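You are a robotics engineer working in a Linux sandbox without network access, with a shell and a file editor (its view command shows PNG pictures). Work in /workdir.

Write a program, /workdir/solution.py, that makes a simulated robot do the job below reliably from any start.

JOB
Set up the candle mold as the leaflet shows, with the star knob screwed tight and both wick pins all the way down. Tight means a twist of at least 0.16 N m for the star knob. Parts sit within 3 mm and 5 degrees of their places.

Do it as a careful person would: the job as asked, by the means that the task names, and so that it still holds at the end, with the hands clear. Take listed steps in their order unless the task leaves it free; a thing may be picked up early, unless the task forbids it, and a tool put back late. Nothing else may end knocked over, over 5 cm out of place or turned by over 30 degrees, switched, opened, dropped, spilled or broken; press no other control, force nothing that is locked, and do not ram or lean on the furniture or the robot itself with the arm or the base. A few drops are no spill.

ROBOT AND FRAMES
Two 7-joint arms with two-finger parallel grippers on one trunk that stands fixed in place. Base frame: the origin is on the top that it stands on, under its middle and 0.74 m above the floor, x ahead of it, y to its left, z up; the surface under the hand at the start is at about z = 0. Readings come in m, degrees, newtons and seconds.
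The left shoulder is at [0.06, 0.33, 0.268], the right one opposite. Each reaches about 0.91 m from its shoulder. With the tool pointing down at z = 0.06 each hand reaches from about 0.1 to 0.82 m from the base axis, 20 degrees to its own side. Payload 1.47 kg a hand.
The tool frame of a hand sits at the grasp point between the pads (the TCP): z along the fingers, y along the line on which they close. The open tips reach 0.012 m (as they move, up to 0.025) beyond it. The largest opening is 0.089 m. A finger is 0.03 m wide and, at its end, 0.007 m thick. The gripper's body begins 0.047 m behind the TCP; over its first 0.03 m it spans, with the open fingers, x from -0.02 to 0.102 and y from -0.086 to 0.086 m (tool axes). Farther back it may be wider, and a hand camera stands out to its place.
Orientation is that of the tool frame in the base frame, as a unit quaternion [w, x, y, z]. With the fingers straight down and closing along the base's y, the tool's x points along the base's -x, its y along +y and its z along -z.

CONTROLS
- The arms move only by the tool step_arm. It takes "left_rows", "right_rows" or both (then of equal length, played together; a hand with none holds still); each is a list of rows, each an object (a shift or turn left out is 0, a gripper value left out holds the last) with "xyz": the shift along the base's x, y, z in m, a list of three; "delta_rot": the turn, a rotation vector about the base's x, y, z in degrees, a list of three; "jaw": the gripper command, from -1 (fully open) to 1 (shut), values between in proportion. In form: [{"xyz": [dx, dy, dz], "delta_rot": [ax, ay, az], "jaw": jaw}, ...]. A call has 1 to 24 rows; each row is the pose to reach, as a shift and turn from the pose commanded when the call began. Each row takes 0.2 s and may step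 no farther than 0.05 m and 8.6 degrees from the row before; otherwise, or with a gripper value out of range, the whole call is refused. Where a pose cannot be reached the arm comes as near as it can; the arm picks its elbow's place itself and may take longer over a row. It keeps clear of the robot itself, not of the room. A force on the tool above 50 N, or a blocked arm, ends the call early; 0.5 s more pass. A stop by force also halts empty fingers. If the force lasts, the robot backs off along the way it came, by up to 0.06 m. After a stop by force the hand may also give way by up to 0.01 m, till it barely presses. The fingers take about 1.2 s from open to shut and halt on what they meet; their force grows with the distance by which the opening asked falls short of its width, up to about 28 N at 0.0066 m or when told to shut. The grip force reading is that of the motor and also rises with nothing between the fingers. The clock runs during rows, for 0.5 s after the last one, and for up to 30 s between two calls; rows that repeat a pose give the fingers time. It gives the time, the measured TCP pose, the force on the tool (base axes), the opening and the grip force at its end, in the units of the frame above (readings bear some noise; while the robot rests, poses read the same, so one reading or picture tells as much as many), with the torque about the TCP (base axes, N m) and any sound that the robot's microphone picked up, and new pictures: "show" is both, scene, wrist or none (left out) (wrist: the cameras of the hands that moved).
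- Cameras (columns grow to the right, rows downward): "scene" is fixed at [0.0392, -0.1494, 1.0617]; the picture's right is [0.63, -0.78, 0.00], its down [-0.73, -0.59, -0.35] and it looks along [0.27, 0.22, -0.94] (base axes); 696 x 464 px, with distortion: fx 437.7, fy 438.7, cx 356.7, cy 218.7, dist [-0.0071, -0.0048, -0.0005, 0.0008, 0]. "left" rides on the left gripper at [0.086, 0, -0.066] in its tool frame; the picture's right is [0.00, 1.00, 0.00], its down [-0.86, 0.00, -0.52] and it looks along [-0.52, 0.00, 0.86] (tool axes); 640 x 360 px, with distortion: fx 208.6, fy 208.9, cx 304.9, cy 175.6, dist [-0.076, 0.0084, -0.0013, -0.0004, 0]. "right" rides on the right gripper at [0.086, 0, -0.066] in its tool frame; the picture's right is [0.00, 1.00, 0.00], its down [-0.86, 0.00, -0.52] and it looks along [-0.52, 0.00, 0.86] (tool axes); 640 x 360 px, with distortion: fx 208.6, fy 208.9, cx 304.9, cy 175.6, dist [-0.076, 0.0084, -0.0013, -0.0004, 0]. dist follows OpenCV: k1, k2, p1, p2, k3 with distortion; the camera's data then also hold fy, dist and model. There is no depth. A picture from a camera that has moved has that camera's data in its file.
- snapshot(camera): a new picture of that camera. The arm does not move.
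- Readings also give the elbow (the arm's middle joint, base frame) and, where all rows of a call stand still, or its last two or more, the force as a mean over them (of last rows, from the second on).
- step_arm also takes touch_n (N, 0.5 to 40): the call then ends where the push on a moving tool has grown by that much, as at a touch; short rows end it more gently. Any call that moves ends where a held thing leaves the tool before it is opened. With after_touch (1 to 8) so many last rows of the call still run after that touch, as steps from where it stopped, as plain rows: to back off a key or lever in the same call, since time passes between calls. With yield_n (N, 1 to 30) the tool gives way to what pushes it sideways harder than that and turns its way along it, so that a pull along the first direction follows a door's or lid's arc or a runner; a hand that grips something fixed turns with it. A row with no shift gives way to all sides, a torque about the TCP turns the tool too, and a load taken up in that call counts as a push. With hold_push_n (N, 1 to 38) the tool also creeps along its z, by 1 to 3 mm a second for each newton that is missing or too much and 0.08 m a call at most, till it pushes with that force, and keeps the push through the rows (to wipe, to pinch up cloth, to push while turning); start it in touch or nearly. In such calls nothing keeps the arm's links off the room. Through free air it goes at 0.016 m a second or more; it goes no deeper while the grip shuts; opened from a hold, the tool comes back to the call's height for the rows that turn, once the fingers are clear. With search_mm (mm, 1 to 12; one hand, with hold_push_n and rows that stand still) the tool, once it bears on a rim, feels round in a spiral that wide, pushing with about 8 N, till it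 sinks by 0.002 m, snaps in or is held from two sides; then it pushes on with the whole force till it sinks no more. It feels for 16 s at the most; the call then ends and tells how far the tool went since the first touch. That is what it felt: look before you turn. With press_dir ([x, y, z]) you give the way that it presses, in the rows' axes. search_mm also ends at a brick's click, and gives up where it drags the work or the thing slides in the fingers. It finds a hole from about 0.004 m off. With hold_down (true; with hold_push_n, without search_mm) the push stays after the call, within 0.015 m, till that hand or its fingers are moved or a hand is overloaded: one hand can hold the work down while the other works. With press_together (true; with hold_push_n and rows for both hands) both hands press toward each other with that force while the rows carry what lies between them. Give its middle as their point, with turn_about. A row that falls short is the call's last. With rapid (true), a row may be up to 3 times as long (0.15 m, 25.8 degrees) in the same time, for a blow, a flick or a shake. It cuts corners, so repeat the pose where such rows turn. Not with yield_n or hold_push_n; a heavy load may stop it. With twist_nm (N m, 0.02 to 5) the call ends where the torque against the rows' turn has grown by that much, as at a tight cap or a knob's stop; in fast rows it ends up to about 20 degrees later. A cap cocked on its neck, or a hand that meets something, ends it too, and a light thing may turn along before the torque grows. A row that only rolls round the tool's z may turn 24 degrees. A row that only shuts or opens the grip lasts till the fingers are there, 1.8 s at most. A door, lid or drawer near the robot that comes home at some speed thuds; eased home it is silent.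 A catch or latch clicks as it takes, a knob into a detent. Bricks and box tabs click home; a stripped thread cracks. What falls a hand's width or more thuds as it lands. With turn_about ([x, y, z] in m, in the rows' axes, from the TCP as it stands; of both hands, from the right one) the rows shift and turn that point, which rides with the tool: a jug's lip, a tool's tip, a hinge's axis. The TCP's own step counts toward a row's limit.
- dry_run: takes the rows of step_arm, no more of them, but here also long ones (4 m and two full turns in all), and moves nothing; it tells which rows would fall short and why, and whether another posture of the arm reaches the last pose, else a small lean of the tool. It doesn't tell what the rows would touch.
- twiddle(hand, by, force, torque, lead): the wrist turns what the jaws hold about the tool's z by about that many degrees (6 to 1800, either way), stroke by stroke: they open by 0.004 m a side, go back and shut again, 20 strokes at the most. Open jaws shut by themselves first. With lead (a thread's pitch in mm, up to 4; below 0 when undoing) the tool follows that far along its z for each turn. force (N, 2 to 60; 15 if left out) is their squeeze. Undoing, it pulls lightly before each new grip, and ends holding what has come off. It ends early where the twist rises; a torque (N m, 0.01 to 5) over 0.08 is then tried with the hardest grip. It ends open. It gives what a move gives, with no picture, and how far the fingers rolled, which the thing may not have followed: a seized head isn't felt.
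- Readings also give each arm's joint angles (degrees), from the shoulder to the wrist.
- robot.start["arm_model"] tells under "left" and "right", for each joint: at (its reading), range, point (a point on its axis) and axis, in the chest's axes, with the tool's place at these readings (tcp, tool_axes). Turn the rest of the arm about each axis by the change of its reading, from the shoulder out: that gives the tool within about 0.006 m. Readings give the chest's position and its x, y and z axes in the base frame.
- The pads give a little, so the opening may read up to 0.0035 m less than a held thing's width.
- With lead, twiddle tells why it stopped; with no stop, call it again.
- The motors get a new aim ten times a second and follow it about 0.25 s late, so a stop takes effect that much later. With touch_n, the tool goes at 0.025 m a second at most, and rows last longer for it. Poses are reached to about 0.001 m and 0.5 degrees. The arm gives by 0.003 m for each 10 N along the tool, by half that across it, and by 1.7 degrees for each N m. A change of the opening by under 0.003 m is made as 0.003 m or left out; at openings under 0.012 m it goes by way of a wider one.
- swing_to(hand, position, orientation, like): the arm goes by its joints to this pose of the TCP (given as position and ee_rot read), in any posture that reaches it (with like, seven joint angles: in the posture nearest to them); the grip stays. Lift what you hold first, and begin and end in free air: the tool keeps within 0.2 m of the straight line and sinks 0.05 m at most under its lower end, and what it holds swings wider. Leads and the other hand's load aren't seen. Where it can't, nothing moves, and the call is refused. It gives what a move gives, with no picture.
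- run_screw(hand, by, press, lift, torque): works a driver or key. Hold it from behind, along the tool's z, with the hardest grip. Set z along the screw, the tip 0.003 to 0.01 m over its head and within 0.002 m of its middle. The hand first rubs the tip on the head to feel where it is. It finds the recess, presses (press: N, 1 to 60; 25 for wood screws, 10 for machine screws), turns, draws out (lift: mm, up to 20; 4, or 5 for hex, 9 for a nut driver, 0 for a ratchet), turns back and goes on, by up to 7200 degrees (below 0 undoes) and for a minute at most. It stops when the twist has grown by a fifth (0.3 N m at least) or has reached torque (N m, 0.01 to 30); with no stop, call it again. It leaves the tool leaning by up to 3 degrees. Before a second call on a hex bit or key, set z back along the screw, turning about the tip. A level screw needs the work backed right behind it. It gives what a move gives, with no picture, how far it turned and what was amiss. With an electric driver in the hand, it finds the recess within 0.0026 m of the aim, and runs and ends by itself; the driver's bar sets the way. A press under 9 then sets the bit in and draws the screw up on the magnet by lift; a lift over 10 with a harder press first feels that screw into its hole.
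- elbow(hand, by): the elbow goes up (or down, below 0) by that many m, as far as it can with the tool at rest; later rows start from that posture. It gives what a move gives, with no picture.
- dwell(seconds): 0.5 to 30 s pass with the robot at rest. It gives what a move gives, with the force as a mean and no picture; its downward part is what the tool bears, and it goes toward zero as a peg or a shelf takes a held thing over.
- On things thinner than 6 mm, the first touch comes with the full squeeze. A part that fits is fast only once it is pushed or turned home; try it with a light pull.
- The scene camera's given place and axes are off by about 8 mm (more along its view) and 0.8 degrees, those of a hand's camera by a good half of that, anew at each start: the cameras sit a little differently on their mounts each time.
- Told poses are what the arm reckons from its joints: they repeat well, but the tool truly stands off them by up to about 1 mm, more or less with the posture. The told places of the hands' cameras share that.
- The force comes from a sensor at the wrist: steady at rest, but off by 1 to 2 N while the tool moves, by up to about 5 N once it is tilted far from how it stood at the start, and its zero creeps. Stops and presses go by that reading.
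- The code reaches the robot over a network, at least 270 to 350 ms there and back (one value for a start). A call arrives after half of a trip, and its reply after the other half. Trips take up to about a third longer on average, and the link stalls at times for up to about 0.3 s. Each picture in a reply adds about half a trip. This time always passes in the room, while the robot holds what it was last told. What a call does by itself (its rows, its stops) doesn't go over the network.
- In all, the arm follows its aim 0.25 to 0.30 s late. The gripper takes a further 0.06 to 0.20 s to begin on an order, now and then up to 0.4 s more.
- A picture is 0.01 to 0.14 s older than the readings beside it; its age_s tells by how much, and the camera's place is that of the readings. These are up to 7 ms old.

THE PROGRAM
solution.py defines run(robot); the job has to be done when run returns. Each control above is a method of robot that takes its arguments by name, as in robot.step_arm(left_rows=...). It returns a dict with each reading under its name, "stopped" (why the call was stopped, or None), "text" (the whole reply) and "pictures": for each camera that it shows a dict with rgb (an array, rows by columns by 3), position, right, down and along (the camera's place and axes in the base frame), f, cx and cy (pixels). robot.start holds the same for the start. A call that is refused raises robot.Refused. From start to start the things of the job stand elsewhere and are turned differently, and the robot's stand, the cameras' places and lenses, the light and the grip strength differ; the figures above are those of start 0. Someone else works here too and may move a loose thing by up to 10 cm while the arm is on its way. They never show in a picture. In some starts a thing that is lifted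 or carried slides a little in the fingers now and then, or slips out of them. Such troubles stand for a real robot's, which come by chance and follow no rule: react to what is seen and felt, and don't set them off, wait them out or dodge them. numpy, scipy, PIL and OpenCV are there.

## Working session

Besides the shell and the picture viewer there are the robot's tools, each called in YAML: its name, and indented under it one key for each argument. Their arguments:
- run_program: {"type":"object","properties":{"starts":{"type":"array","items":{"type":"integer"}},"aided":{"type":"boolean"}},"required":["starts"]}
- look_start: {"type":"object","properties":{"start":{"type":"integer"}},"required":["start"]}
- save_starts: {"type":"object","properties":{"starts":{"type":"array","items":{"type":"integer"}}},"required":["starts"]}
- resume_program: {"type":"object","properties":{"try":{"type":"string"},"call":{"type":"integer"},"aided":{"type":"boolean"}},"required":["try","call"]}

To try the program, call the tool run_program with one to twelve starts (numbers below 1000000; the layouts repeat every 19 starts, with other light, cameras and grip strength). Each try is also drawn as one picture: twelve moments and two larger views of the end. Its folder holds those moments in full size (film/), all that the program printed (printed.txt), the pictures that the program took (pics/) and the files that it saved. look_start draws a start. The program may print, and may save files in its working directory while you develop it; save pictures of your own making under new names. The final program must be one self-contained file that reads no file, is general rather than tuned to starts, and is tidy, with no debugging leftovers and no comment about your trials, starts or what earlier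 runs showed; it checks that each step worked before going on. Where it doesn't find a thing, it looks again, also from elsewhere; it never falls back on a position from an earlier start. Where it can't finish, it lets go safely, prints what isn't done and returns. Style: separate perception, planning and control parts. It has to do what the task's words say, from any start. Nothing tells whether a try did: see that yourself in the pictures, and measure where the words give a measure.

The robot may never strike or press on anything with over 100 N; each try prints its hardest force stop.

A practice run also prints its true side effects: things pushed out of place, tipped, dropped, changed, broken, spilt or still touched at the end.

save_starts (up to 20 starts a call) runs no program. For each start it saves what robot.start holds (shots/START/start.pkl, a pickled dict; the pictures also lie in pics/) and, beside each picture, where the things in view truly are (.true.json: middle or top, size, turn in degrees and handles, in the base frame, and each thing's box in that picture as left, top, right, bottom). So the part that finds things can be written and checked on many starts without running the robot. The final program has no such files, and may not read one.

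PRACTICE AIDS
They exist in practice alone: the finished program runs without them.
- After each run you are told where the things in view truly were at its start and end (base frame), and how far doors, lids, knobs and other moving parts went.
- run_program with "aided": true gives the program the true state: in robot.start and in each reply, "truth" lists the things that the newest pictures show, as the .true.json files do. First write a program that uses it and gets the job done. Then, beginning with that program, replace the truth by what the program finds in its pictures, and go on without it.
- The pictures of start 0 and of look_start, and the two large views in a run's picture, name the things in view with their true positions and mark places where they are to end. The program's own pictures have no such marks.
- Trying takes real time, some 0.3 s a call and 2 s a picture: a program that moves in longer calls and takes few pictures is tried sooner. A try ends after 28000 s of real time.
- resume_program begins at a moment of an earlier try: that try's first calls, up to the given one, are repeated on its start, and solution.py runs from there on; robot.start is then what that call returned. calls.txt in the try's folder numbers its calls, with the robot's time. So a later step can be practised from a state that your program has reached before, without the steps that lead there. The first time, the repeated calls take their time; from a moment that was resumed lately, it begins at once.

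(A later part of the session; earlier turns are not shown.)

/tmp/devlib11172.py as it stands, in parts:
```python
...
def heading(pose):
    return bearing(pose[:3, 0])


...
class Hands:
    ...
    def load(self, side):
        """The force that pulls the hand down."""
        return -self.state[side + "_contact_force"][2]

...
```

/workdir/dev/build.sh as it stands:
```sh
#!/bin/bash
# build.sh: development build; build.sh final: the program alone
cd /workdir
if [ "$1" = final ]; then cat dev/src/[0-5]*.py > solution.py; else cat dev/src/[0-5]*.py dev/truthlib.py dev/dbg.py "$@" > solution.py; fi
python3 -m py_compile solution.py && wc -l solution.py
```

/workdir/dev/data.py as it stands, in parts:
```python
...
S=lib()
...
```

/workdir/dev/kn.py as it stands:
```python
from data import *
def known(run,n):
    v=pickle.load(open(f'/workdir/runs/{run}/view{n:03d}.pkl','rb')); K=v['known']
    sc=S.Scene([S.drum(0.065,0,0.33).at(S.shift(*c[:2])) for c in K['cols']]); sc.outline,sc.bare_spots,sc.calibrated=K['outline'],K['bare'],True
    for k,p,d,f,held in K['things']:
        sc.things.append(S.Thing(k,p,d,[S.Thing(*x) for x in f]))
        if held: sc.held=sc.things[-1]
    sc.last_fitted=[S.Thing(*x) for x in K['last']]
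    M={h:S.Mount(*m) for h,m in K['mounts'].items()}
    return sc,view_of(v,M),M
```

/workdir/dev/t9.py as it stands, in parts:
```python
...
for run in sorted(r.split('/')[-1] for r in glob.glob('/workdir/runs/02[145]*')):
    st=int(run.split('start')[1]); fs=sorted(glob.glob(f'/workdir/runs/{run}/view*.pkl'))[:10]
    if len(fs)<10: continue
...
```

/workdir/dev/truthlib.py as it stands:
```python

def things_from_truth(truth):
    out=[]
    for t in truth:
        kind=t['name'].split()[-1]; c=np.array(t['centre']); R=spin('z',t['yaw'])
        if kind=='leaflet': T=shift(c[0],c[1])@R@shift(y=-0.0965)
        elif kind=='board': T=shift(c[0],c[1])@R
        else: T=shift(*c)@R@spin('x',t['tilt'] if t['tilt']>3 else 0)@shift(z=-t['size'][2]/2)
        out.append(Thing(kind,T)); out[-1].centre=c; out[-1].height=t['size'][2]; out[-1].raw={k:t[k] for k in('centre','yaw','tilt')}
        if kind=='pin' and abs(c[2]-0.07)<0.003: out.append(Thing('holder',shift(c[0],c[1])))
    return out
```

View /workdir/runs/050_start238/film.png

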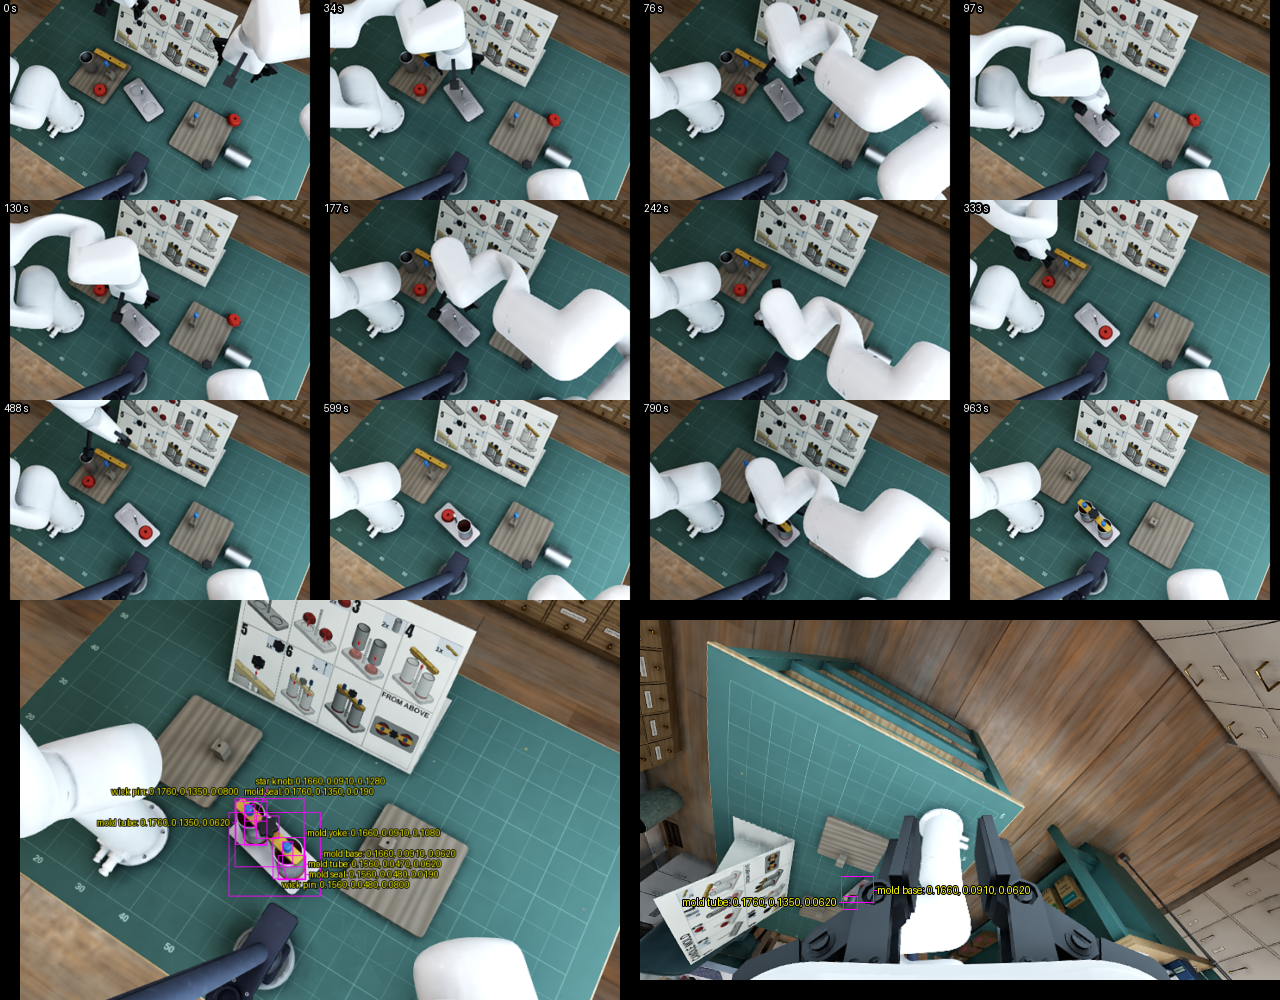

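```bash
cd /workdir/dev; export OMP_NUM_THREADS=1; cat > z37.py <<'EOF'
from kn import *
for run in sys.argv[1:]:
    print(run); last=None
    for f in sorted(glob.glob(f'/workdir/runs/{run}/view*.pkl')):
        K=pickle.load(open(f,'rb'))['known']; b=[t for t in K['things'] if t[0]=='base']
        cur=(tuple(b[0][1][:2,3].round(3)),round(S.heading(b[0][1]))) if b else None
        if cur and (last is None or np.abs(np.subtract(cur[0],last[0])).max()>0.002 or abs(cur[1]-last[1])>1): print('  ',f[-11:],[float(x) for x in cur[0]],cur[1]); last=cur
EOF
python3 z37.py 050_start242 050_start227; grep -n -A75 "## CARRIED" ../runs/050_start238/log.txt | grep -v "swing\|view" | head -30 | cut -c1-250;  grep -n -B14 "!! take" ../runs/050_start238/log.txt | cut -c1-200 | head -110
```

```text
050_start242
   view005.pkl [0.254, 0.117] -73
   view008.pkl [0.25, 0.115] -73
   view015.pkl [0.194, 0.081] -90
   view018.pkl [0.19, 0.079] -90
   view021.pkl [0.191, 0.078] 90
   view023.pkl [0.192, 0.08] 90
   view025.pkl [0.19, 0.079] 90
   view031.pkl [0.19, 0.077] 90
   view038.pkl [0.191, 0.079] 90
   view043.pkl [0.19, 0.077] 90
   view051.pkl [0.19, 0.079] 90
   view057.pkl [0.188, 0.08] 89
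050_start227
   view005.pkl [0.254, 0.13] 101
   view008.pkl [0.256, 0.129] 100
   view015.pkl [0.199, 0.096] 92
   view018.pkl [0.201, 0.095] 91
   view036.pkl [0.2, 0.093] 91
   view045.pkl [0.201, 0.095] 91
   view082.pkl [0.201, 0.098] 90
   view083.pkl [0.201, 0.096] 90
42:## CARRIED [-94.0, -34.0, 0.0]
45->> survey 
46-   c42 t102 step_ l 1x xyz=[0.0, 0.0, 0.0]  -> [200.2, 600.2, 399.9] F[-0.4, 0.1, -0.1] Tz0.02 op88.8/0 
47-   c43 t103 step_ r 1x xyz=[0.0, 0.0, 0.0]  -> [199.7, -599.8, 399.8] F[0.3, 0.3, 0.4] Tz-0.01 op88.8/0 
74-<< survey [('leaflet', [424.0, 160.0, 0.0], 0), ('base', [167.0, 92.0, 1.0], 0), ('board', [261.0, 326.0, 0.0], 0), ('board', [261.0, -126.0, -0.0], 0), ('tube', [265.0, 370.0, 9.0], 0), ('tube', [248.0, -311.0, 26.0], 92), ('seal', [206.0, 284.0,
75->> fetch 
76-<< fetch 48
77->> take ('se:r10', 2.4)
78-   c70 t177 step_ r 1x jaw=-0.53  -> [196.4, 88.1, 200.3] F[0.0, 0.1, 0.1] Tz-0.01 op68.0/0 
80->> look_at 
82-<< look_at ('seal', None, 0.96)
83-   c73 t183 step_ r 3x xyz=[-0.0, 0.0, -99.8]  -> [376.5, -201.0, 75.0] F[-0.5, -0.3, -0.1] Tz-0.01 op68.0/0 
84->> look_at 
86-<< look_at ('seal', None, 0.9)
87-   c75 t187 step_ r 7x xyz=[-4.5, -1.1, -40.8] delta_rot=[0.37, -0.07, 0.09] {'touch_n': 5} -> [371.9, -201.3, 34.9] F[0.1, 0.1, 0.7] Tz-0.01 op68.0/0 
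88-   c76 t189 step_ r 1x jaw=1.0  -> [371.8, -201.5, 35.2] F[-0.7, -0.2, 3.2] Tz-0.01 op46.0/23 
89-   c77 t191 step_ r 5x xyz=[0.0, 0.0, 145.0] delta_rot=[-0.37, 0.07, -0.09]  -> [371.8, -202.1, 179.5] F[-0.1, 0.0, 0.1] Tz-0.01 op46.0/24 
91->> check_hold 
92-<< check_hold (None, [0.75, 0.76, 0.79, 0.8])
93->> deliver 
96->> insert 
97->> sight 
98->> look_at 
100->> check_hold 
101-<< check_hold (None, [0.78, 0.79, 0.81, 0.84])
102-<< look_at ('base', None, 0.75)
103-<< sight ([157.0, 48.6, 40.1], [-5.2, 0.5, 29.2])
104-   c82 t198 step_ r 9x xyz=[0.4, 0.2, -122.9] delta_rot=[-0.08, -0.04, 0.08]  -> [157.0, 48.4, 51.9] F[0.3, 0.0, -0.3] Tz0.01 op46.0/23 
105->> sight 
106->> look_at 
122->> fetch 
123-<< fetch 92
124->> take ('se:l40', 8.6)
125-   c91 t242 step_ l 1x jaw=-0.53  -> [200.3, 600.3, 399.7] F[-0.1, -0.1, -0.3] Tz0.0 op68.0/0 
126-   c92 t245 swing r   -> [320.9, -445.7, 398.4] F[0.2, 0.2, 0.2] Tz-0.01 op68.0/0 
127-   c93 t247 swing r   -> [201.2, -600.0, 399.9] F[0.0, 0.3, 0.2] Tz-0.01 op68.0/0 
128-   c94 t251 swing l   -> [209.9, 249.8, 175.4] F[-0.5, 0.2, 0.1] Tz-0.04 op68.0/0 
129->> look_at 
130-   c95 view27
131-<< look_at ('seal', None, 0.97)
132-   c96 t253 step_ l 3x xyz=[-0.0, 0.0, -103.9]  -> [209.6, 249.8, 71.4] F[-0.6, 0.0, 0.1] Tz-0.05 op68.0/0 
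133->> look_at 
134-   c97 view28
135-!! look_at Moved things at the seal are not as they were
136:!! take Moved things at the seal are not as they were
--
138->> fetch 
139-<< fetch 124
140->> take ('se:l0', 15.4)
141-   c99 t287 step_ l 1x jaw=-0.37  -> [209.4, 250.6, 174.8] F[-0.4, 0.5, -0.1] Tz-0.03 op60.8/0 
142-   c100 t291 swing l   -> [378.5, -1.3, 345.9] F[0.5, -0.1, -0.2] Tz-0.06 op60.8/0 
143-   c101 t295 swing l   -> [218.3, 342.9, 175.3] F[-0.1, 0.3, -0.3] Tz0.01 op60.8/0 
144->> look_at 
145-   c102 view29
146-<< look_at ('seal', None, 0.91)
147-   c103 t297 step_ l 3x xyz=[-0.0, -0.0, -91.4]  -> [218.4, 343.5, 83.2] F[0.0, -0.1, -0.3] Tz0.0 op60.8/0 
148->> look_at 
149-   c104 view30
150-<< look_at ('seal', None, 0.92)
151-   c105 t301 step_ l 6x xyz=[1.0, -0.5, -40.5] delta_rot=[0.0, -0.01, -0.23] {'touch_n': 5} -> [220.6, 342.2, 47.5] F[-0.6, 0.4, 1.3] Tz0.03 op60.8/0 stopped in row 6 (left hand): the force on the
152:!! take Trouble the left hand did not arrive: stopped in row 6 (left hand): the force on the tool changed by as much as was asked; the commanded pose now lies on the row's line, as far along as th
153-   c106 t303 step_ l 4x xyz=[-1.3, 0.7, 127.5] delta_rot=[-0.13, 0.21, 0.33]  -> [218.1, 343.3, 174.6] F[0.0, 0.1, -0.4] Tz0.01 op60.8/0 
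154->> fetch 
155-<< fetch 155
156->> take ('se:l0', 17.5)
157-   c107 t334 swing l   -> [219.9, 342.2, 175.5] F[0.1, 0.0, -0.4] Tz-0.01 op60.8/0 
158->> look_at 
159-   c108 view31
160-<< look_at ('seal', None, 0.92)
161-   c109 t336 step_ l 3x xyz=[-0.0, -0.0, -91.9]  -> [219.8, 342.4, 83.0] F[0.3, -0.1, -0.2] Tz0.0 op60.8/0 
162->> look_at 
163-   c110 view32
164-<< look_at ('seal', None, 0.93)
165-   c111 t339 step_ l 7x xyz=[-0.4, 0.2, -40.8] delta_rot=[0.02, -0.01, 0.06] {'touch_n': 5} -> [219.9, 342.9, 47.3] F[-0.6, -0.1, 1.2] Tz0.01 op60.8/0 stopped in row 7 (left hand): the force on th
166:!! take Trouble the left hand did not arrive: stopped in row 7 (left hand): the force on the tool changed by as much as was asked; the commanded pose now lies on the row's line, as far along as th
167-   c112 t341 step_ l 4x xyz=[0.3, -0.6, 127.7] delta_rot=[-0.13, 0.2, -0.01]  -> [219.4, 342.2, 175.4] F[0.0, -0.2, -0.4] Tz0.0 op60.8/0 
168->> fetch 
169-<< fetch 184
170->> take ('se:l0', 23.7)
171->> look_at 
172-   c113 view33
173-<< look_at ('seal', None, 0.96)
174-   c114 t372 step_ l 3x xyz=[-0.4, 0.2, -92.8] delta_rot=[0.02, -0.01, 0.56]  -> [219.8, 342.2, 82.1] F[0.2, 0.4, 0.1] Tz0.01 op60.8/0 
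175->> look_at 
176-   c115 view34
177-<< look_at ('seal', None, 0.88)
178-   c116 t376 step_ l 7x xyz=[0.0, -0.6, -40.5] delta_rot=[0.01, -0.0, 0.24] {'touch_n': 5} -> [219.8, 341.9, 47.4] F[-0.4, 0.1, 0.6] Tz0.02 op60.8/0 stopped in row 7 (left hand): the force on the 
179:!! take Trouble the left hand did not arrive: stopped in row 7 (left hand): the force on the tool changed by as much as was asked; the commanded pose now lies on the row's line, as far along as th
180-   c117 t377 step_ l 4x xyz=[0.0, 0.7, 127.6] delta_rot=[-0.1, 0.08, -0.49]  -> [220.2, 342.4, 175.7] F[0.2, 0.1, -0.3] Tz-0.02 op60.8/0 
181->> fetch 
182-<< fetch 214
183->> take ('se:l0', 35.7)
184->> look_at 
185-   c118 view35
186-<< look_at ('seal', None, 0.95)
187-   c119 t408 step_ l 3x xyz=[0.1, -0.9, -93.2] delta_rot=[0.01, -0.0, -1.76]  -> [219.8, 341.5, 81.6] F[0.4, 0.6, -0.2] Tz0.01 op60.8/0 
188->> look_at 
189-   c120 view36
190-<< look_at ('seal', None, 0.98)
191-   c121 t412 step_ l 7x xyz=[-0.1, 0.1, -40.4] delta_rot=[0.03, -0.03, -0.21] {'touch_n': 5} -> [220.2, 341.7, 47.6] F[-0.3, 0.2, 1.2] Tz0.03 op60.8/0 stopped in row 7 (left hand): the force on th
192:!! take Trouble the left hand did not arrive: stopped in row 7 (left hand): the force on the tool changed by as much as was asked; the commanded pose now lies on the row's line, as far along as th
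193-   c122 t414 step_ l 4x xyz=[-0.3, -0.1, 127.4] delta_rot=[0.15, -0.13, 0.62]  -> [219.2, 341.8, 174.6] F[0.1, 0.2, -0.4] Tz0.01 op60.8/0 
194->> fetch 
195-<< fetch 290
196->> take ('se:l-5', 13.5)
197-   c123 t445 step_ l 1x jaw=-0.53  -> [219.3, 341.8, 174.8] F[0.0, 0.2, -0.2] Tz0.01 op68.0/0 
198-   c124 t447 swing l   -> [207.2, 340.8, 175.4] F[0.0, 0.3, 0.1] Tz0.02 op68.0/0 
199->> look_at 
200-   c125 view37
201-<< look_at ('seal', None, 0.99)
202-   c126 t449 step_ l 3x xyz=[-0.0, -0.0, -100.3]  -> [207.4, 341.0, 75.2] F[0.3, 0.4, 0.1] Tz0.02 op68.0/0 
203->> look_at 
204-   c127 view38
205-<< look_at ('seal', None, 0.93)
206-   c128 t452 step_ l 7x xyz=[-3.7, 0.3, -39.6] delta_rot=[0.08, -0.04, -0.23] {'touch_n': 5} -> [205.4, 341.8, 49.9] F[-0.1, 0.8, 3.0] Tz0.05 op68.0/0 stopped in row 6 (left hand): the force on th
207:!! take Trouble the left hand did not arrive: stopped in row 6 (left hand): the force on the tool changed by as much as was asked; the commanded pose now lies on the row's line, as far along as th
```

```bash
cd /workdir/dev; export OMP_NUM_THREADS=1; cat z21.py; python3 z21.py 050_start238 30 27 28 29 30 38 40; sed -n 208,235p ../runs/050_start238/log.txt | cut -c1-200; sed -n 108,121p ../runs/050_start238/log.txt | cut -c1-200
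```

```text
from kn import *
run=sys.argv[1]; ns=list(map(int,sys.argv[3:])); sc,w,M=known(run,int(sys.argv[2]))
for h,m in M.items(): print(h,(m.pose[:3,3]*1000).round(1),S.Rotation.from_matrix(m.pose[:3,:3]).as_rotvec(degrees=True).round(2))
ims=[]
for n in ns:
    v=pickle.load(open(f'/workdir/runs/{run}/view{n:03d}.pkl','rb')); w=view_of(v,M)
    im=draw(w,sc.things); cv2.putText(im,f"{n} {v['side']}",(4,18),0,0.6,(255,255,0),2); ims.append(im)
tile(ims,2,'/tmp/b.png')
left [ 7.3 -5.2 -0.9] [ 0.04  0.15 -0.52]
right [0.3 3.2 5. ] [-0.1  -0.15  0.02]
   c129 t454 step_ l 4x xyz=[1.9, -0.7, 125.1] delta_rot=[-0.12, 0.24, -0.1]  -> [206.4, 340.3, 174.6] F[0.0, 0.1, -0.2] Tz0.01 op68.0/0 
>> fetch 
<< fetch 369
>> take ('se:l10', 16.1)
   c130 t488 swing l   -> [346.2, 269.5, 192.5] F[0.0, 0.2, -0.3] Tz-0.02 op68.0/0 
   c131 t491 swing l   -> [210.7, 341.7, 174.9] F[-0.4, 0.1, 0.1] Tz0.01 op68.0/0 
>> look_at 
   c132 view39
<< look_at ('seal', None, 0.92)
   c133 t493 step_ l 3x xyz=[-0.0, -0.0, -100.2]  -> [211.3, 341.9, 74.5] F[0.0, 0.1, -0.1] Tz0.01 op68.0/0 
>> look_at 
   c134 view40
<< look_at ('seal', None, 0.88)
   c135 t496 step_ l 7x xyz=[-4.7, -6.6, -39.0] delta_rot=[0.17, -0.07, 0.17] {'touch_n': 5} -> [206.4, 335.2, 35.8] F[0.1, 0.2, -0.2] Tz0.01 op68.0/0 
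   c136 t499 step_ l 1x jaw=1.0  -> [206.7, 335.3, 36.2] F[0.1, 0.5, 0.6] Tz0.0 op46.4/26 
   c137 t500 step_ l 4x xyz=[0.0, 0.0, 139.6] delta_rot=[-0.17, 0.07, -0.17]  -> [206.4, 334.7, 175.2] F[0.0, 0.2, -0.5] Tz-0.02 op46.4/25 
   c138 view41
>> check_hold 
<< check_hold (None, [0.67, 0.77, 0.78, 0.8])
>> deliver 
   c139 t503 swing l   -> [388.9, 307.3, 188.0] F[0.1, 0.0, -0.7] Tz-0.03 op46.4/26 
   REFUSED swing_to it found no way there; nothing moved
   c140 t505 swing l   -> [473.4, 181.6, 290.5] F[0.7, 0.0, -0.6] Tz-0.12 op46.4/26 
   REFUSED swing_to it found no way there; nothing moved
   c141 t507 swing l   -> [451.5, 105.2, 340.4] F[0.7, -0.1, -0.4] Tz-0.11 op46.4/25 
   c142 t508 swing l   -> [389.3, 42.1, 367.0] F[0.5, 0.1, -0.3] Tz-0.09 op46.4/26 
   c143 t512 swing l   -> [173.5, 132.3, 174.6] F[0.1, 0.1, -0.3] Tz0.02 op46.4/26 
>> insert 
>> check_hold 
<< check_hold (None, [0.77, 0.77, 0.75, 0.77])
<< look_at ('base', None, 0.71)
<< sight ([157.0, 48.7, 40.1], [-5.2, 0.7, 29.1])
   c84 t200 step_ r 1x xyz=[-0.0, 0.2, -7.0] delta_rot=[0.07, -0.03, -0.13]  -> [157.1, 48.7, 45.2] F[0.3, -0.1, 0.1] Tz0.0 op46.0/24 
>> lower 
   c85 t202 step_ r 8x xyz=[0.0, 0.0, -7.1] {'touch_n': 3} -> [157.8, 48.4, 40.4] F[0.3, 0.4, 0.2] Tz-0.01 op46.0/23 stopped in row 8 (right hand): the force on the tool changed by as much as was aske
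   c86 t204 step_ r 3x xyz=[0.0, 0.0, 0.0] {'hold_push_n': 5} -> [157.8, 48.6, 40.3] F[-0.2, -1.9, 6.6] Tz-0.03 op46.4/24 
<< lower 0.2
   c87 t206 step_ r 1x jaw=-0.53  -> [157.8, 48.4, 40.2] F[0.4, 0.0, 0.1] Tz0.0 op68.0/0 
   c88 t208 step_ r 3x xyz=[-5.4, -4.3, 39.4]  -> [151.7, 43.7, 78.5] F[0.1, 0.0, -0.1] Tz-0.01 op68.0/0 
   c89 view26
report seal 0.88 [0.5, -0.3, -0.2] 0.6
   c90 t210 step_ r 3x xyz=[-1.1, -0.2, 95.4]  -> [150.7, 43.9, 173.4] F[0.5, 0.2, -0.1] Tz0.01 op68.0/0 
```

View /tmp/b.png

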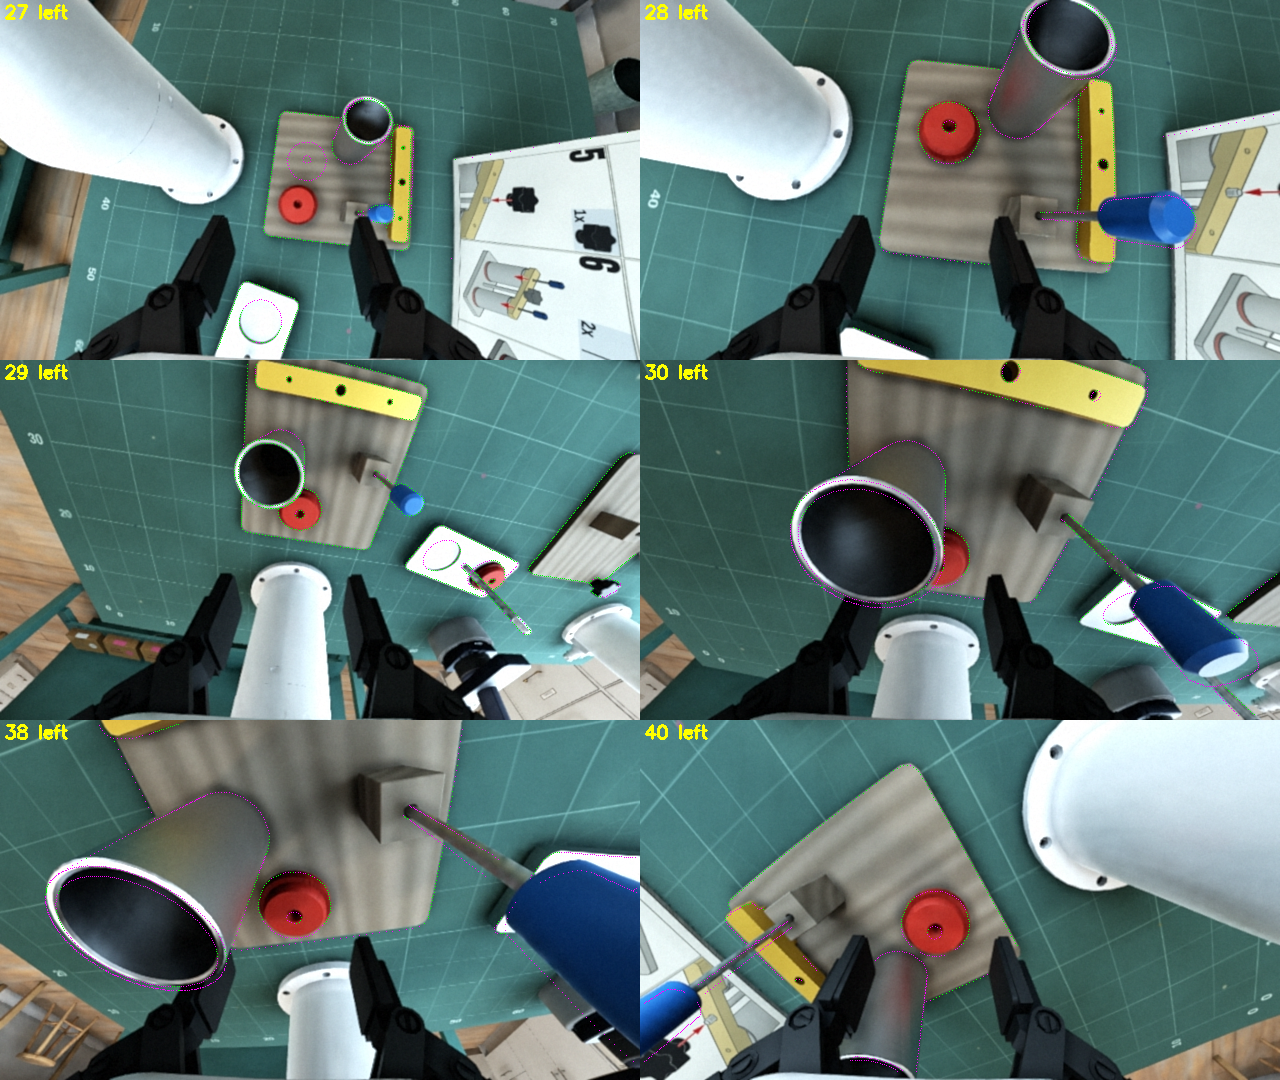

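```bash
cd /workdir; dev/build.sh final; cp solution.py dev/final_051.py; awk 'length>120' solution.py | wc -l; grep -n -i "truth\|debug\|pickle\|open(\|TODO\|start [0-9]" solution.py; python3 -m pyflakes solution.py 2>/dev/null | head
```

```text
2311 solution.py
0
```

run_program:
  starts: [245,246,247,248,249,250,251,252,253,254,255,256]

```text
start 245: the program ran to its end; ended at 607 s after 249 calls; force stops 0; side effects: none; picture: runs/051_start245/film.png
truly, at the start (base frame, m): mold base middle [0.475, -0.052, 0.062], turned -2.0 degrees; mold seal middle [0.317, -0.095, 0.018], turned 0.0 degrees; mold tube middle [0.23, -0.035, 0.052], turned 0.0 degrees; wick pin middle [0.319, -0.027, 0.07], turned 0.0 degrees; mold seal middle [0.683, -0.095, 0.018], turned 0.0 degrees; mold tube middle [0.874, -0.002, 0.024], turned -85.0 degrees; wick pin middle [0.681, -0.027, 0.07], turned 0.0 degrees; mold yoke middle [0.275, 0.032, 0.018], turned 0.0 degrees; star knob middle [0.75, -0.069, 0.021], turned -73.0 degrees; candle mold leaflet middle [0.551, 0.185, 0.133], turned 4.0 degrees; yoke board middle [0.275, -0.04, 0.025], turned 0.0 degrees
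truly, at the end (base frame, m): mold base middle [0.475, -0.052, 0.062], turned -2.0 degrees; mold seal middle [0.43, -0.05, 0.019], turned 46.0 degrees; mold tube middle [0.431, -0.05, 0.062], turned 51.0 degrees; wick pin middle [0.43, -0.05, 0.08], turned 46.0 degrees; mold seal middle [0.521, -0.054, 0.019], turned 116.0 degrees; mold tube middle [0.52, -0.054, 0.062], turned -82.0 degrees; wick pin middle [0.52, -0.053, 0.08], turned -76.0 degrees; mold yoke middle [0.475, -0.052, 0.108], turned -2.0 degrees; star knob middle [0.475, -0.052, 0.128], turned -76.0 degrees
At the tube: things at the tube are not as they were.
At the tube: things at the tube are not as they were.
The mold is set up.

start 246: the program ran to its end; ended at 757 s after 278 calls; force stops 0; side effects: none; picture: runs/051_start246/film.png
truly, at the start (base frame, m): mold base middle [0.256, 0.129, 0.062], turned -80.0 degrees; mold seal middle [0.205, 0.283, 0.018], turned -90.0 degrees; mold tube middle [0.265, 0.37, 0.052], turned -90.0 degrees; wick pin middle [0.273, 0.281, 0.07], turned -90.0 degrees; mold seal middle [0.161, -0.202, 0.018], turned -91.0 degrees; mold tube middle [0.285, -0.209, 0.052], turned 106.0 degrees; wick pin middle [0.267, -0.098, 0.07], turned -92.0 degrees; mold yoke middle [0.332, 0.325, 0.018], turned -90.0 degrees; star knob middle [0.377, -0.106, 0.016], turned 104.0 degrees; candle mold leaflet middle [0.532, 0.073, 0.133], turned -85.0 degrees; star knob board middle [0.255, -0.142, 0.025], turned -92.0 degrees; yoke board middle [0.26, 0.325, 0.025], turned -90.0 degrees
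truly, at the end (base frame, m): mold base middle [0.258, 0.131, 0.062], turned -78.0 degrees; mold seal middle [0.249, 0.175, 0.019], turned 167.0 degrees; mold tube middle [0.249, 0.175, 0.062], turned -86.0 degrees; wick pin middle [0.267, 0.087, 0.08], turned -179.0 degrees; mold seal middle [0.268, 0.087, 0.019], turned 155.0 degrees; mold tube middle [0.267, 0.087, 0.062], turned -166.0 degrees; wick pin middle [0.249, 0.175, 0.08], turned -14.0 degrees; mold yoke middle [0.258, 0.131, 0.108], turned -78.0 degrees; star knob middle [0.258, 0.131, 0.128], turned 39.0 degrees
The mold is set up.

start 247: the program ran to its end; ended at 635 s after 253 calls; force stops 0; side effects: none; picture: runs/051_start247/film.png
truly, at the start (base frame, m): mold base middle [0.261, 0.128, 0.062], turned -85.0 degrees; mold seal middle [0.205, 0.283, 0.018], turned -90.0 degrees; mold tube middle [0.265, 0.37, 0.052], turned -90.0 degrees; wick pin middle [0.273, 0.281, 0.07], turned -90.0 degrees; mold seal middle [0.201, -0.083, 0.018], turned -90.0 degrees; mold tube middle [0.382, -0.258, 0.025], turned 7.0 degrees; wick pin middle [0.269, -0.081, 0.07], turned -90.0 degrees; mold yoke middle [0.332, 0.325, 0.018], turned -90.0 degrees; star knob middle [0.19, -0.202, 0.021], turned 169.0 degrees; candle mold leaflet middle [0.532, 0.119, 0.133], turned -82.0 degrees; yoke board middle [0.26, 0.325, 0.025], turned -90.0 degrees; star knob board middle [0.257, -0.125, 0.025], turned -90.0 degrees
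truly, at the end (base frame, m): mold base middle [0.261, 0.128, 0.062], turned -85.0 degrees; mold seal middle [0.257, 0.173, 0.019], turned 42.0 degrees; mold tube middle [0.265, 0.084, 0.062], turned -66.0 degrees; wick pin middle [0.265, 0.083, 0.08], turned -43.0 degrees; mold seal middle [0.265, 0.084, 0.019], turned -76.0 degrees; mold tube middle [0.257, 0.173, 0.062], turned 116.0 degrees; wick pin middle [0.257, 0.173, 0.08], turned -137.0 degrees; mold yoke middle [0.261, 0.128, 0.108], turned -85.0 degrees; star knob middle [0.261, 0.128, 0.128], turned 143.0 degrees
At the tube: the tube slipped out.
The mold is set up.

start 248: the program ran to its end; ended at 535 s after 221 calls; force stops 0; side effects: none; picture: runs/051_start248/film.png
truly, at the start (base frame, m): mold base middle [0.509, 0.045, 0.062], turned -179.0 degrees; mold seal middle [0.683, 0.095, 0.018], turned 180.0 degrees; mold tube middle [0.77, 0.035, 0.052], turned 180.0 degrees; wick pin middle [0.681, 0.027, 0.07], turned 180.0 degrees; mold seal middle [0.31, 0.101, 0.018], turned 179.0 degrees; mold tube middle [0.211, 0.101, 0.052], turned 158.0 degrees; wick pin middle [0.311, 0.033, 0.07], turned 179.0 degrees; mold yoke middle [0.725, -0.032, 0.018], turned 180.0 degrees; star knob middle [0.213, -0.003, 0.021], turned -21.0 degrees; candle mold leaflet middle [0.596, -0.202, 0.133], turned 171.0 degrees; star knob board middle [0.267, 0.047, 0.025], turned 179.0 degrees
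truly, at the end (base frame, m): mold base middle [0.509, 0.045, 0.062], turned -179.0 degrees; mold seal middle [0.465, 0.045, 0.019], turned -167.0 degrees; mold tube middle [0.464, 0.044, 0.062], turned -154.0 degrees; wick pin middle [0.554, 0.046, 0.08], turned -122.0 degrees; mold seal middle [0.554, 0.046, 0.019], turned -131.0 degrees; mold tube middle [0.553, 0.046, 0.062], turned 110.0 degrees; wick pin middle [0.464, 0.045, 0.08], turned 121.0 degrees; mold yoke middle [0.509, 0.045, 0.108], turned -179.0 degrees; star knob middle [0.509, 0.045, 0.128], turned -136.0 degrees
The mold is set up.

start 249: the program ran to its end; ended at 613 s after 258 calls; force stops 0; side effects: none; picture: runs/051_start249/film.png
truly, at the start (base frame, m): mold base middle [0.493, -0.043, 0.062], turned 7.0 degrees; mold seal middle [0.317, -0.095, 0.018], turned 0.0 degrees; mold tube middle [0.23, -0.035, 0.052], turned 0.0 degrees; wick pin middle [0.319, -0.027, 0.07], turned 0.0 degrees; mold seal middle [0.7, 0.029, 0.018], turned 94.0 degrees; mold tube middle [0.778, -0.114, 0.052], turned -131.0 degrees; wick pin middle [0.681, -0.025, 0.07], turned -5.0 degrees; mold yoke middle [0.275, 0.032, 0.018], turned 0.0 degrees; star knob middle [0.764, 0.008, 0.021], turned 58.0 degrees; candle mold leaflet middle [0.544, 0.224, 0.133], turned -11.0 degrees; yoke board middle [0.275, -0.04, 0.025], turned 0.0 degrees
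truly, at the end (base frame, m): mold base middle [0.493, -0.043, 0.062], turned 7.0 degrees; mold seal middle [0.449, -0.049, 0.019], turned 55.0 degrees; mold tube middle [0.449, -0.048, 0.063], turned 66.0 degrees; wick pin middle [0.449, -0.049, 0.08], turned 69.0 degrees; mold seal middle [0.539, -0.037, 0.019], turned 21.0 degrees; mold tube middle [0.538, -0.037, 0.063], turned -117.0 degrees; wick pin middle [0.539, -0.037, 0.08], turned 62.0 degrees; mold yoke middle [0.494, -0.042, 0.108], turned 8.0 degrees; star knob middle [0.493, -0.043, 0.13], turned 69.0 degrees
At the knob: the left arm was stopped on its way: stopped (left hand): the held thing left the tool; the commanded pose is now the measured one.
Not done: the knob is not tight.

start 250: the program ran to its end; ended at 584 s after 230 calls; force stops 0; side effects: none; picture: runs/051_start250/film.png
truly, at the start (base frame, m): mold base middle [0.48, -0.043, 0.062], turned 2.0 degrees; mold seal middle [0.267, -0.095, 0.018], turned 0.0 degrees; mold tube middle [0.18, -0.035, 0.052], turned 0.0 degrees; wick pin middle [0.269, -0.027, 0.07], turned 0.0 degrees; mold seal middle [0.662, -0.084, 0.018], turned 120.0 degrees; mold tube middle [0.811, -0.157, 0.024], turned -129.0 degrees; wick pin middle [0.64, -0.028, 0.07], turned 0.0 degrees; mold yoke middle [0.225, 0.032, 0.018], turned 0.0 degrees; star knob middle [0.702, 0.044, 0.021], turned -121.0 degrees; candle mold leaflet middle [0.539, 0.223, 0.133], turned -11.0 degrees; yoke board middle [0.225, -0.04, 0.025], turned 0.0 degrees
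truly, at the end (base frame, m): mold base middle [0.48, -0.044, 0.062], turned 1.0 degrees; mold seal middle [0.435, -0.045, 0.019], turned 49.0 degrees; mold tube middle [0.435, -0.045, 0.062], turned 8.0 degrees; wick pin middle [0.525, -0.042, 0.08], turned 52.0 degrees; mold seal middle [0.525, -0.042, 0.019], turned -144.0 degrees; mold tube middle [0.525, -0.041, 0.062], turned -113.0 degrees; wick pin middle [0.436, -0.044, 0.08], turned 51.0 degrees; mold yoke middle [0.48, -0.043, 0.108], turned 2.0 degrees; star knob middle [0.48, -0.044, 0.128], turned 168.0 degrees
At the tube: things at the tube are not as they were.
The mold is set up.

start 251: the program ran to its end; ended at 629 s after 255 calls; force stops 0; side effects: none; picture: runs/051_start251/film.png
truly, at the start (base frame, m): mold base middle [0.48, -0.054, 0.062], turned -18.0 degrees; mold seal middle [0.317, -0.095, 0.018], turned 0.0 degrees; mold tube middle [0.23, -0.035, 0.052], turned 0.0 degrees; wick pin middle [0.319, -0.027, 0.07], turned 0.0 degrees; mold seal middle [0.712, -0.091, 0.018], turned 142.0 degrees; mold tube middle [0.846, 0.093, 0.025], turned -48.0 degrees; wick pin middle [0.681, -0.029, 0.07], turned 0.0 degrees; mold yoke middle [0.275, 0.032, 0.018], turned 0.0 degrees; star knob middle [0.691, 0.026, 0.021], turned -131.0 degrees; candle mold leaflet middle [0.563, 0.191, 0.133], turned -5.0 degrees; star knob board middle [0.725, -0.04, 0.025], turned 0.0 degrees; yoke board middle [0.275, -0.04, 0.025], turned 0.0 degrees
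truly, at the end (base frame, m): mold base middle [0.48, -0.054, 0.062], turned -18.0 degrees; mold seal middle [0.437, -0.041, 0.019], turned 33.0 degrees; mold tube middle [0.437, -0.04, 0.062], turned -20.0 degrees; wick pin middle [0.522, -0.068, 0.08], turned 41.0 degrees; mold seal middle [0.523, -0.068, 0.019], turned -129.0 degrees; mold tube middle [0.522, -0.068, 0.062], turned -156.0 degrees; wick pin middle [0.437, -0.04, 0.08], turned 31.0 degrees; mold yoke middle [0.48, -0.054, 0.108], turned -18.0 degrees; star knob middle [0.48, -0.054, 0.128], turned 149.0 degrees
At the knob: things at the knob are not as they were.
At the knob: things at the knob are not as they were.
The mold is set up.

start 252: the program ran to its end; ended at 553 s after 217 calls; force stops 0; side effects: none; picture: runs/051_start252/film.png
truly, at the start (base frame, m): mold base middle [0.52, 0.053, 0.062], turned -177.0 degrees; mold seal middle [0.683, 0.095, 0.018], turned 180.0 degrees; mold tube middle [0.77, 0.035, 0.052], turned 180.0 degrees; wick pin middle [0.681, 0.027, 0.07], turned 180.0 degrees; mold seal middle [0.317, 0.095, 0.018], turned 180.0 degrees; mold tube middle [0.224, 0.114, 0.052], turned 38.0 degrees; wick pin middle [0.319, 0.027, 0.07], turned 180.0 degrees; mold yoke middle [0.725, -0.032, 0.018], turned 180.0 degrees; star knob middle [0.243, -0.039, 0.021], turned -128.0 degrees; candle mold leaflet middle [0.581, -0.221, 0.133], turned 169.0 degrees; star knob board middle [0.275, 0.04, 0.025], turned 180.0 degrees
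truly, at the end (base frame, m): mold base middle [0.52, 0.053, 0.062], turned -177.0 degrees; mold seal middle [0.565, 0.055, 0.019], turned 91.0 degrees; mold tube middle [0.565, 0.055, 0.062], turned -155.0 degrees; wick pin middle [0.475, 0.051, 0.08], turned -118.0 degrees; mold seal middle [0.476, 0.051, 0.019], turned -131.0 degrees; mold tube middle [0.476, 0.051, 0.062], turned 82.0 degrees; wick pin middle [0.565, 0.055, 0.08], turned -97.0 degrees; mold yoke middle [0.52, 0.053, 0.108], turned -177.0 degrees; star knob middle [0.52, 0.053, 0.128], turned 112.0 degrees
The mold is set up.

start 253: the program ran to its end; ended at 586 s after 244 calls; force stops 0; side effects: none; picture: runs/051_start253/film.png
truly, at the start (base frame, m): mold base middle [0.517, -0.05, 0.062], turned -5.0 degrees; mold seal middle [0.317, -0.095, 0.018], turned 0.0 degrees; mold tube middle [0.23, -0.035, 0.052], turned 0.0 degrees; wick pin middle [0.319, -0.027, 0.07], turned 0.0 degrees; mold seal middle [0.719, -0.111, 0.018], turned -151.0 degrees; mold tube middle [0.792, 0.02, 0.052], turned 162.0 degrees; wick pin middle [0.69, -0.036, 0.07], turned 9.0 degrees; mold yoke middle [0.275, 0.032, 0.018], turned 0.0 degrees; star knob middle [0.725, 0.026, 0.021], turned 9.0 degrees; candle mold leaflet middle [0.606, 0.357, 0.133], turned 83.0 degrees; yoke board middle [0.275, -0.04, 0.025], turned 0.0 degrees; lantern post middle [0.456, 0.325, -0.136], turned 0.0 degrees; lantern post middle [0.404, 0.325, -0.136], turned 0.0 degrees; lantern post middle [0.508, 0.325, -0.136], turned 0.0 degrees; lantern post middle [0.352, 0.325, -0.136], turned 0.0 degrees; star knob board middle [0.735, -0.041, 0.025], turned 9.0 degrees
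truly, at the end (base frame, m): mold base middle [0.517, -0.05, 0.062], turned -5.0 degrees; mold seal middle [0.472, -0.046, 0.019], turned 44.0 degrees; mold tube middle [0.472, -0.046, 0.062], turned 34.0 degrees; wick pin middle [0.562, -0.054, 0.08], turned 17.0 degrees; mold seal middle [0.562, -0.054, 0.019], turned 31.0 degrees; mold tube middle [0.562, -0.054, 0.062], turned 177.0 degrees; wick pin middle [0.473, -0.046, 0.08], turned 64.0 degrees; mold yoke middle [0.518, -0.05, 0.108], turned -5.0 degrees; star knob middle [0.517, -0.05, 0.128], turned -65.0 degrees
The mold is set up.

start 254: the program ran to its end; ended at 583 s after 220 calls; force stops 0; side effects: none; picture: runs/051_start254/film.png
truly, at the start (base frame, m): mold base middle [0.25, 0.12, 0.062], turned -63.0 degrees; mold seal middle [0.205, 0.283, 0.018], turned -90.0 degrees; mold tube middle [0.265, 0.37, 0.052], turned -90.0 degrees; wick pin middle [0.273, 0.281, 0.07], turned -90.0 degrees; mold seal middle [0.177, -0.169, 0.018], turned -154.0 degrees; mold tube middle [0.252, -0.175, 0.052], turned 81.0 degrees; wick pin middle [0.271, -0.081, 0.07], turned -90.0 degrees; mold yoke middle [0.332, 0.325, 0.018], turned -90.0 degrees; star knob middle [0.224, -0.094, 0.021], turned -164.0 degrees; candle mold leaflet middle [0.505, 0.151, 0.133], turned -83.0 degrees; yoke board middle [0.26, 0.325, 0.025], turned -90.0 degrees; star knob board middle [0.26, -0.125, 0.025], turned -90.0 degrees
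truly, at the end (base frame, m): mold base middle [0.25, 0.12, 0.062], turned -64.0 degrees; mold seal middle [0.27, 0.079, 0.019], turned -96.0 degrees; mold tube middle [0.27, 0.08, 0.062], turned -56.0 degrees; wick pin middle [0.27, 0.08, 0.08], turned -178.0 degrees; mold tube middle [0.23, 0.161, 0.062], turned 64.0 degrees; wick pin middle [0.23, 0.16, 0.08], turned -47.0 degrees; mold yoke middle [0.25, 0.12, 0.108], turned -64.0 degrees; star knob middle [0.25, 0.12, 0.128], turned 1.0 degrees
The mold is set up.

start 255: the program ran to its end; ended at 642 s after 246 calls; force stops 0; side effects: none; picture: runs/051_start255/film.png
truly, at the start (base frame, m): mold base middle [0.25, 0.118, 0.062], turned -73.0 degrees; mold seal middle [0.205, 0.283, 0.018], turned -90.0 degrees; mold tube middle [0.265, 0.37, 0.052], turned -90.0 degrees; wick pin middle [0.273, 0.281, 0.07], turned -90.0 degrees; mold seal middle [0.163, -0.13, 0.018], turned 144.0 degrees; mold tube middle [0.377, -0.259, 0.024], turned -147.0 degrees; wick pin middle [0.271, -0.081, 0.07], turned -90.0 degrees; mold yoke middle [0.332, 0.325, 0.018], turned -90.0 degrees; star knob middle [0.34, -0.111, 0.021], turned -33.0 degrees; candle mold leaflet middle [0.505, -0.004, 0.133], turned -91.0 degrees; star knob board middle [0.26, -0.125, 0.025], turned -90.0 degrees; yoke board middle [0.26, 0.325, 0.025], turned -90.0 degrees
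truly, at the end (base frame, m): mold base middle [0.25, 0.119, 0.062], turned -73.0 degrees; mold seal middle [0.263, 0.076, 0.019], turned -102.0 degrees; mold tube middle [0.237, 0.162, 0.062], turned -93.0 degrees; wick pin middle [0.263, 0.075, 0.08], turned -19.0 degrees; mold seal middle [0.237, 0.161, 0.019], turned 83.0 degrees; mold tube middle [0.263, 0.075, 0.062], turned -15.0 degrees; wick pin middle [0.237, 0.161, 0.08], turned -19.0 degrees; mold yoke middle [0.25, 0.118, 0.108], turned -73.0 degrees; star knob middle [0.25, 0.119, 0.128], turned -85.0 degrees
At the seal: the left hand did not arrive: it fell short.
The mold is set up.

start 256: the program ran to its end; ended at 597 s after 242 calls; force stops 0; side effects: none; picture: runs/051_start256/film.png
truly, at the start (base frame, m): mold base middle [0.488, -0.04, 0.062], turned -27.0 degrees; mold seal middle [0.317, -0.095, 0.018], turned 0.0 degrees; mold tube middle [0.23, -0.035, 0.052], turned 0.0 degrees; wick pin middle [0.319, -0.027, 0.07], turned 0.0 degrees; mold seal middle [0.683, -0.095, 0.018], turned 0.0 degrees; mold tube middle [0.805, 0.018, 0.052], turned -86.0 degrees; wick pin middle [0.681, -0.027, 0.07], turned 0.0 degrees; mold yoke middle [0.275, 0.032, 0.018], turned 0.0 degrees; star knob middle [0.725, 0.028, 0.021], turned 0.0 degrees; candle mold leaflet middle [0.553, 0.192, 0.133], turned -8.0 degrees; yoke board middle [0.275, -0.04, 0.025], turned 0.0 degrees; star knob board middle [0.725, -0.04, 0.025], turned 0.0 degrees
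truly, at the end (base frame, m): mold base middle [0.488, -0.041, 0.062], turned -27.0 degrees; mold seal middle [0.448, -0.021, 0.019], turned 21.0 degrees; mold tube middle [0.448, -0.02, 0.062], turned -28.0 degrees; wick pin middle [0.449, -0.021, 0.08], turned 20.0 degrees; mold seal middle [0.529, -0.061, 0.019], turned 71.0 degrees; mold tube middle [0.529, -0.061, 0.062], turned -123.0 degrees; wick pin middle [0.529, -0.061, 0.08], turned -74.0 degrees; mold yoke middle [0.488, -0.041, 0.108], turned -27.0 degrees; star knob middle [0.488, -0.041, 0.128], turned 10.0 degrees
The mold is set up.
```

```bash
cd /workdir/runs/051_start249; cat printed.txt; ls pics | wc -l; wc -l calls.txt; grep -n "twiddle\|left the tool" calls.txt | cut -c1-250; sed -n 150,215p calls.txt | cut -c1-230
```

```text
At the knob: the left arm was stopped on its way: stopped (left hand): the held thing left the tool; the commanded pose is now the measured one.
Not done: the knob is not tight.
136
258 calls.txt
174:174 359.8 s twiddle
199:199 456.2 s twiddle
200:200 503.4 s twiddle
201:201 505.8 s twiddle
202:202 508.2 s twiddle
203:203 510.6 s twiddle
204:204 513.0 s twiddle
205:205 515.4 s twiddle
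150 293.5 s snapshot
151 296.8 s swing_to
152 297.2 s snapshot
153 300.4 s swing_to
154 300.8 s snapshot
155 306.4 s swing_to
156 306.8 s snapshot
157 310.3 s step_arm
158 310.7 s snapshot
159 315.7 s step_arm
160 317.4 s step_arm
161 319.5 s step_arm
162 319.8 s snapshot
163 322.1 s swing_to
164 322.6 s snapshot
165 324.2 s step_arm
166 324.5 s snapshot
167 326.0 s step_arm
168 328.0 s step_arm
169 329.5 s step_arm
170 333.2 s step_arm
171 334.3 s step_arm
172 335.3 s step_arm
173 336.4 s step_arm
174 359.8 s twiddle
175 361.4 s step_arm
176 363.6 s step_arm
177 365.1 s step_arm
178 366.5 s step_arm
179 367.8 s step_arm
180 369.1 s step_arm
181 370.4 s step_arm
182 371.7 s step_arm
183 373.0 s step_arm
184 374.3 s step_arm
185 375.6 s step_arm
186 376.9 s step_arm
187 378.1 s step_arm
188 379.6 s step_arm
189 381.1 s step_arm
190 382.4 s step_arm
191 383.7 s step_arm
192 385.0 s step_arm
193 386.3 s step_arm
194 387.7 s step_arm
195 389.0 s step_arm
196 390.3 s step_arm
197 391.6 s step_arm
198 393.1 s step_arm
199 456.2 s twiddle
200 503.4 s twiddle
201 505.8 s twiddle
202 508.2 s twiddle
203 510.6 s twiddle
204 513.0 s twiddle
205 515.4 s twiddle
206 517.7 s step_arm
207 519.2 s step_arm
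208 519.6 s snapshot
209 521.0 s step_arm
210 522.8 s step_arm
211 525.1 s swing_to
212 525.5 s snapshot
213 527.7 s step_arm
214 528.0 s snapshot
215 532.3 s step_arm
```

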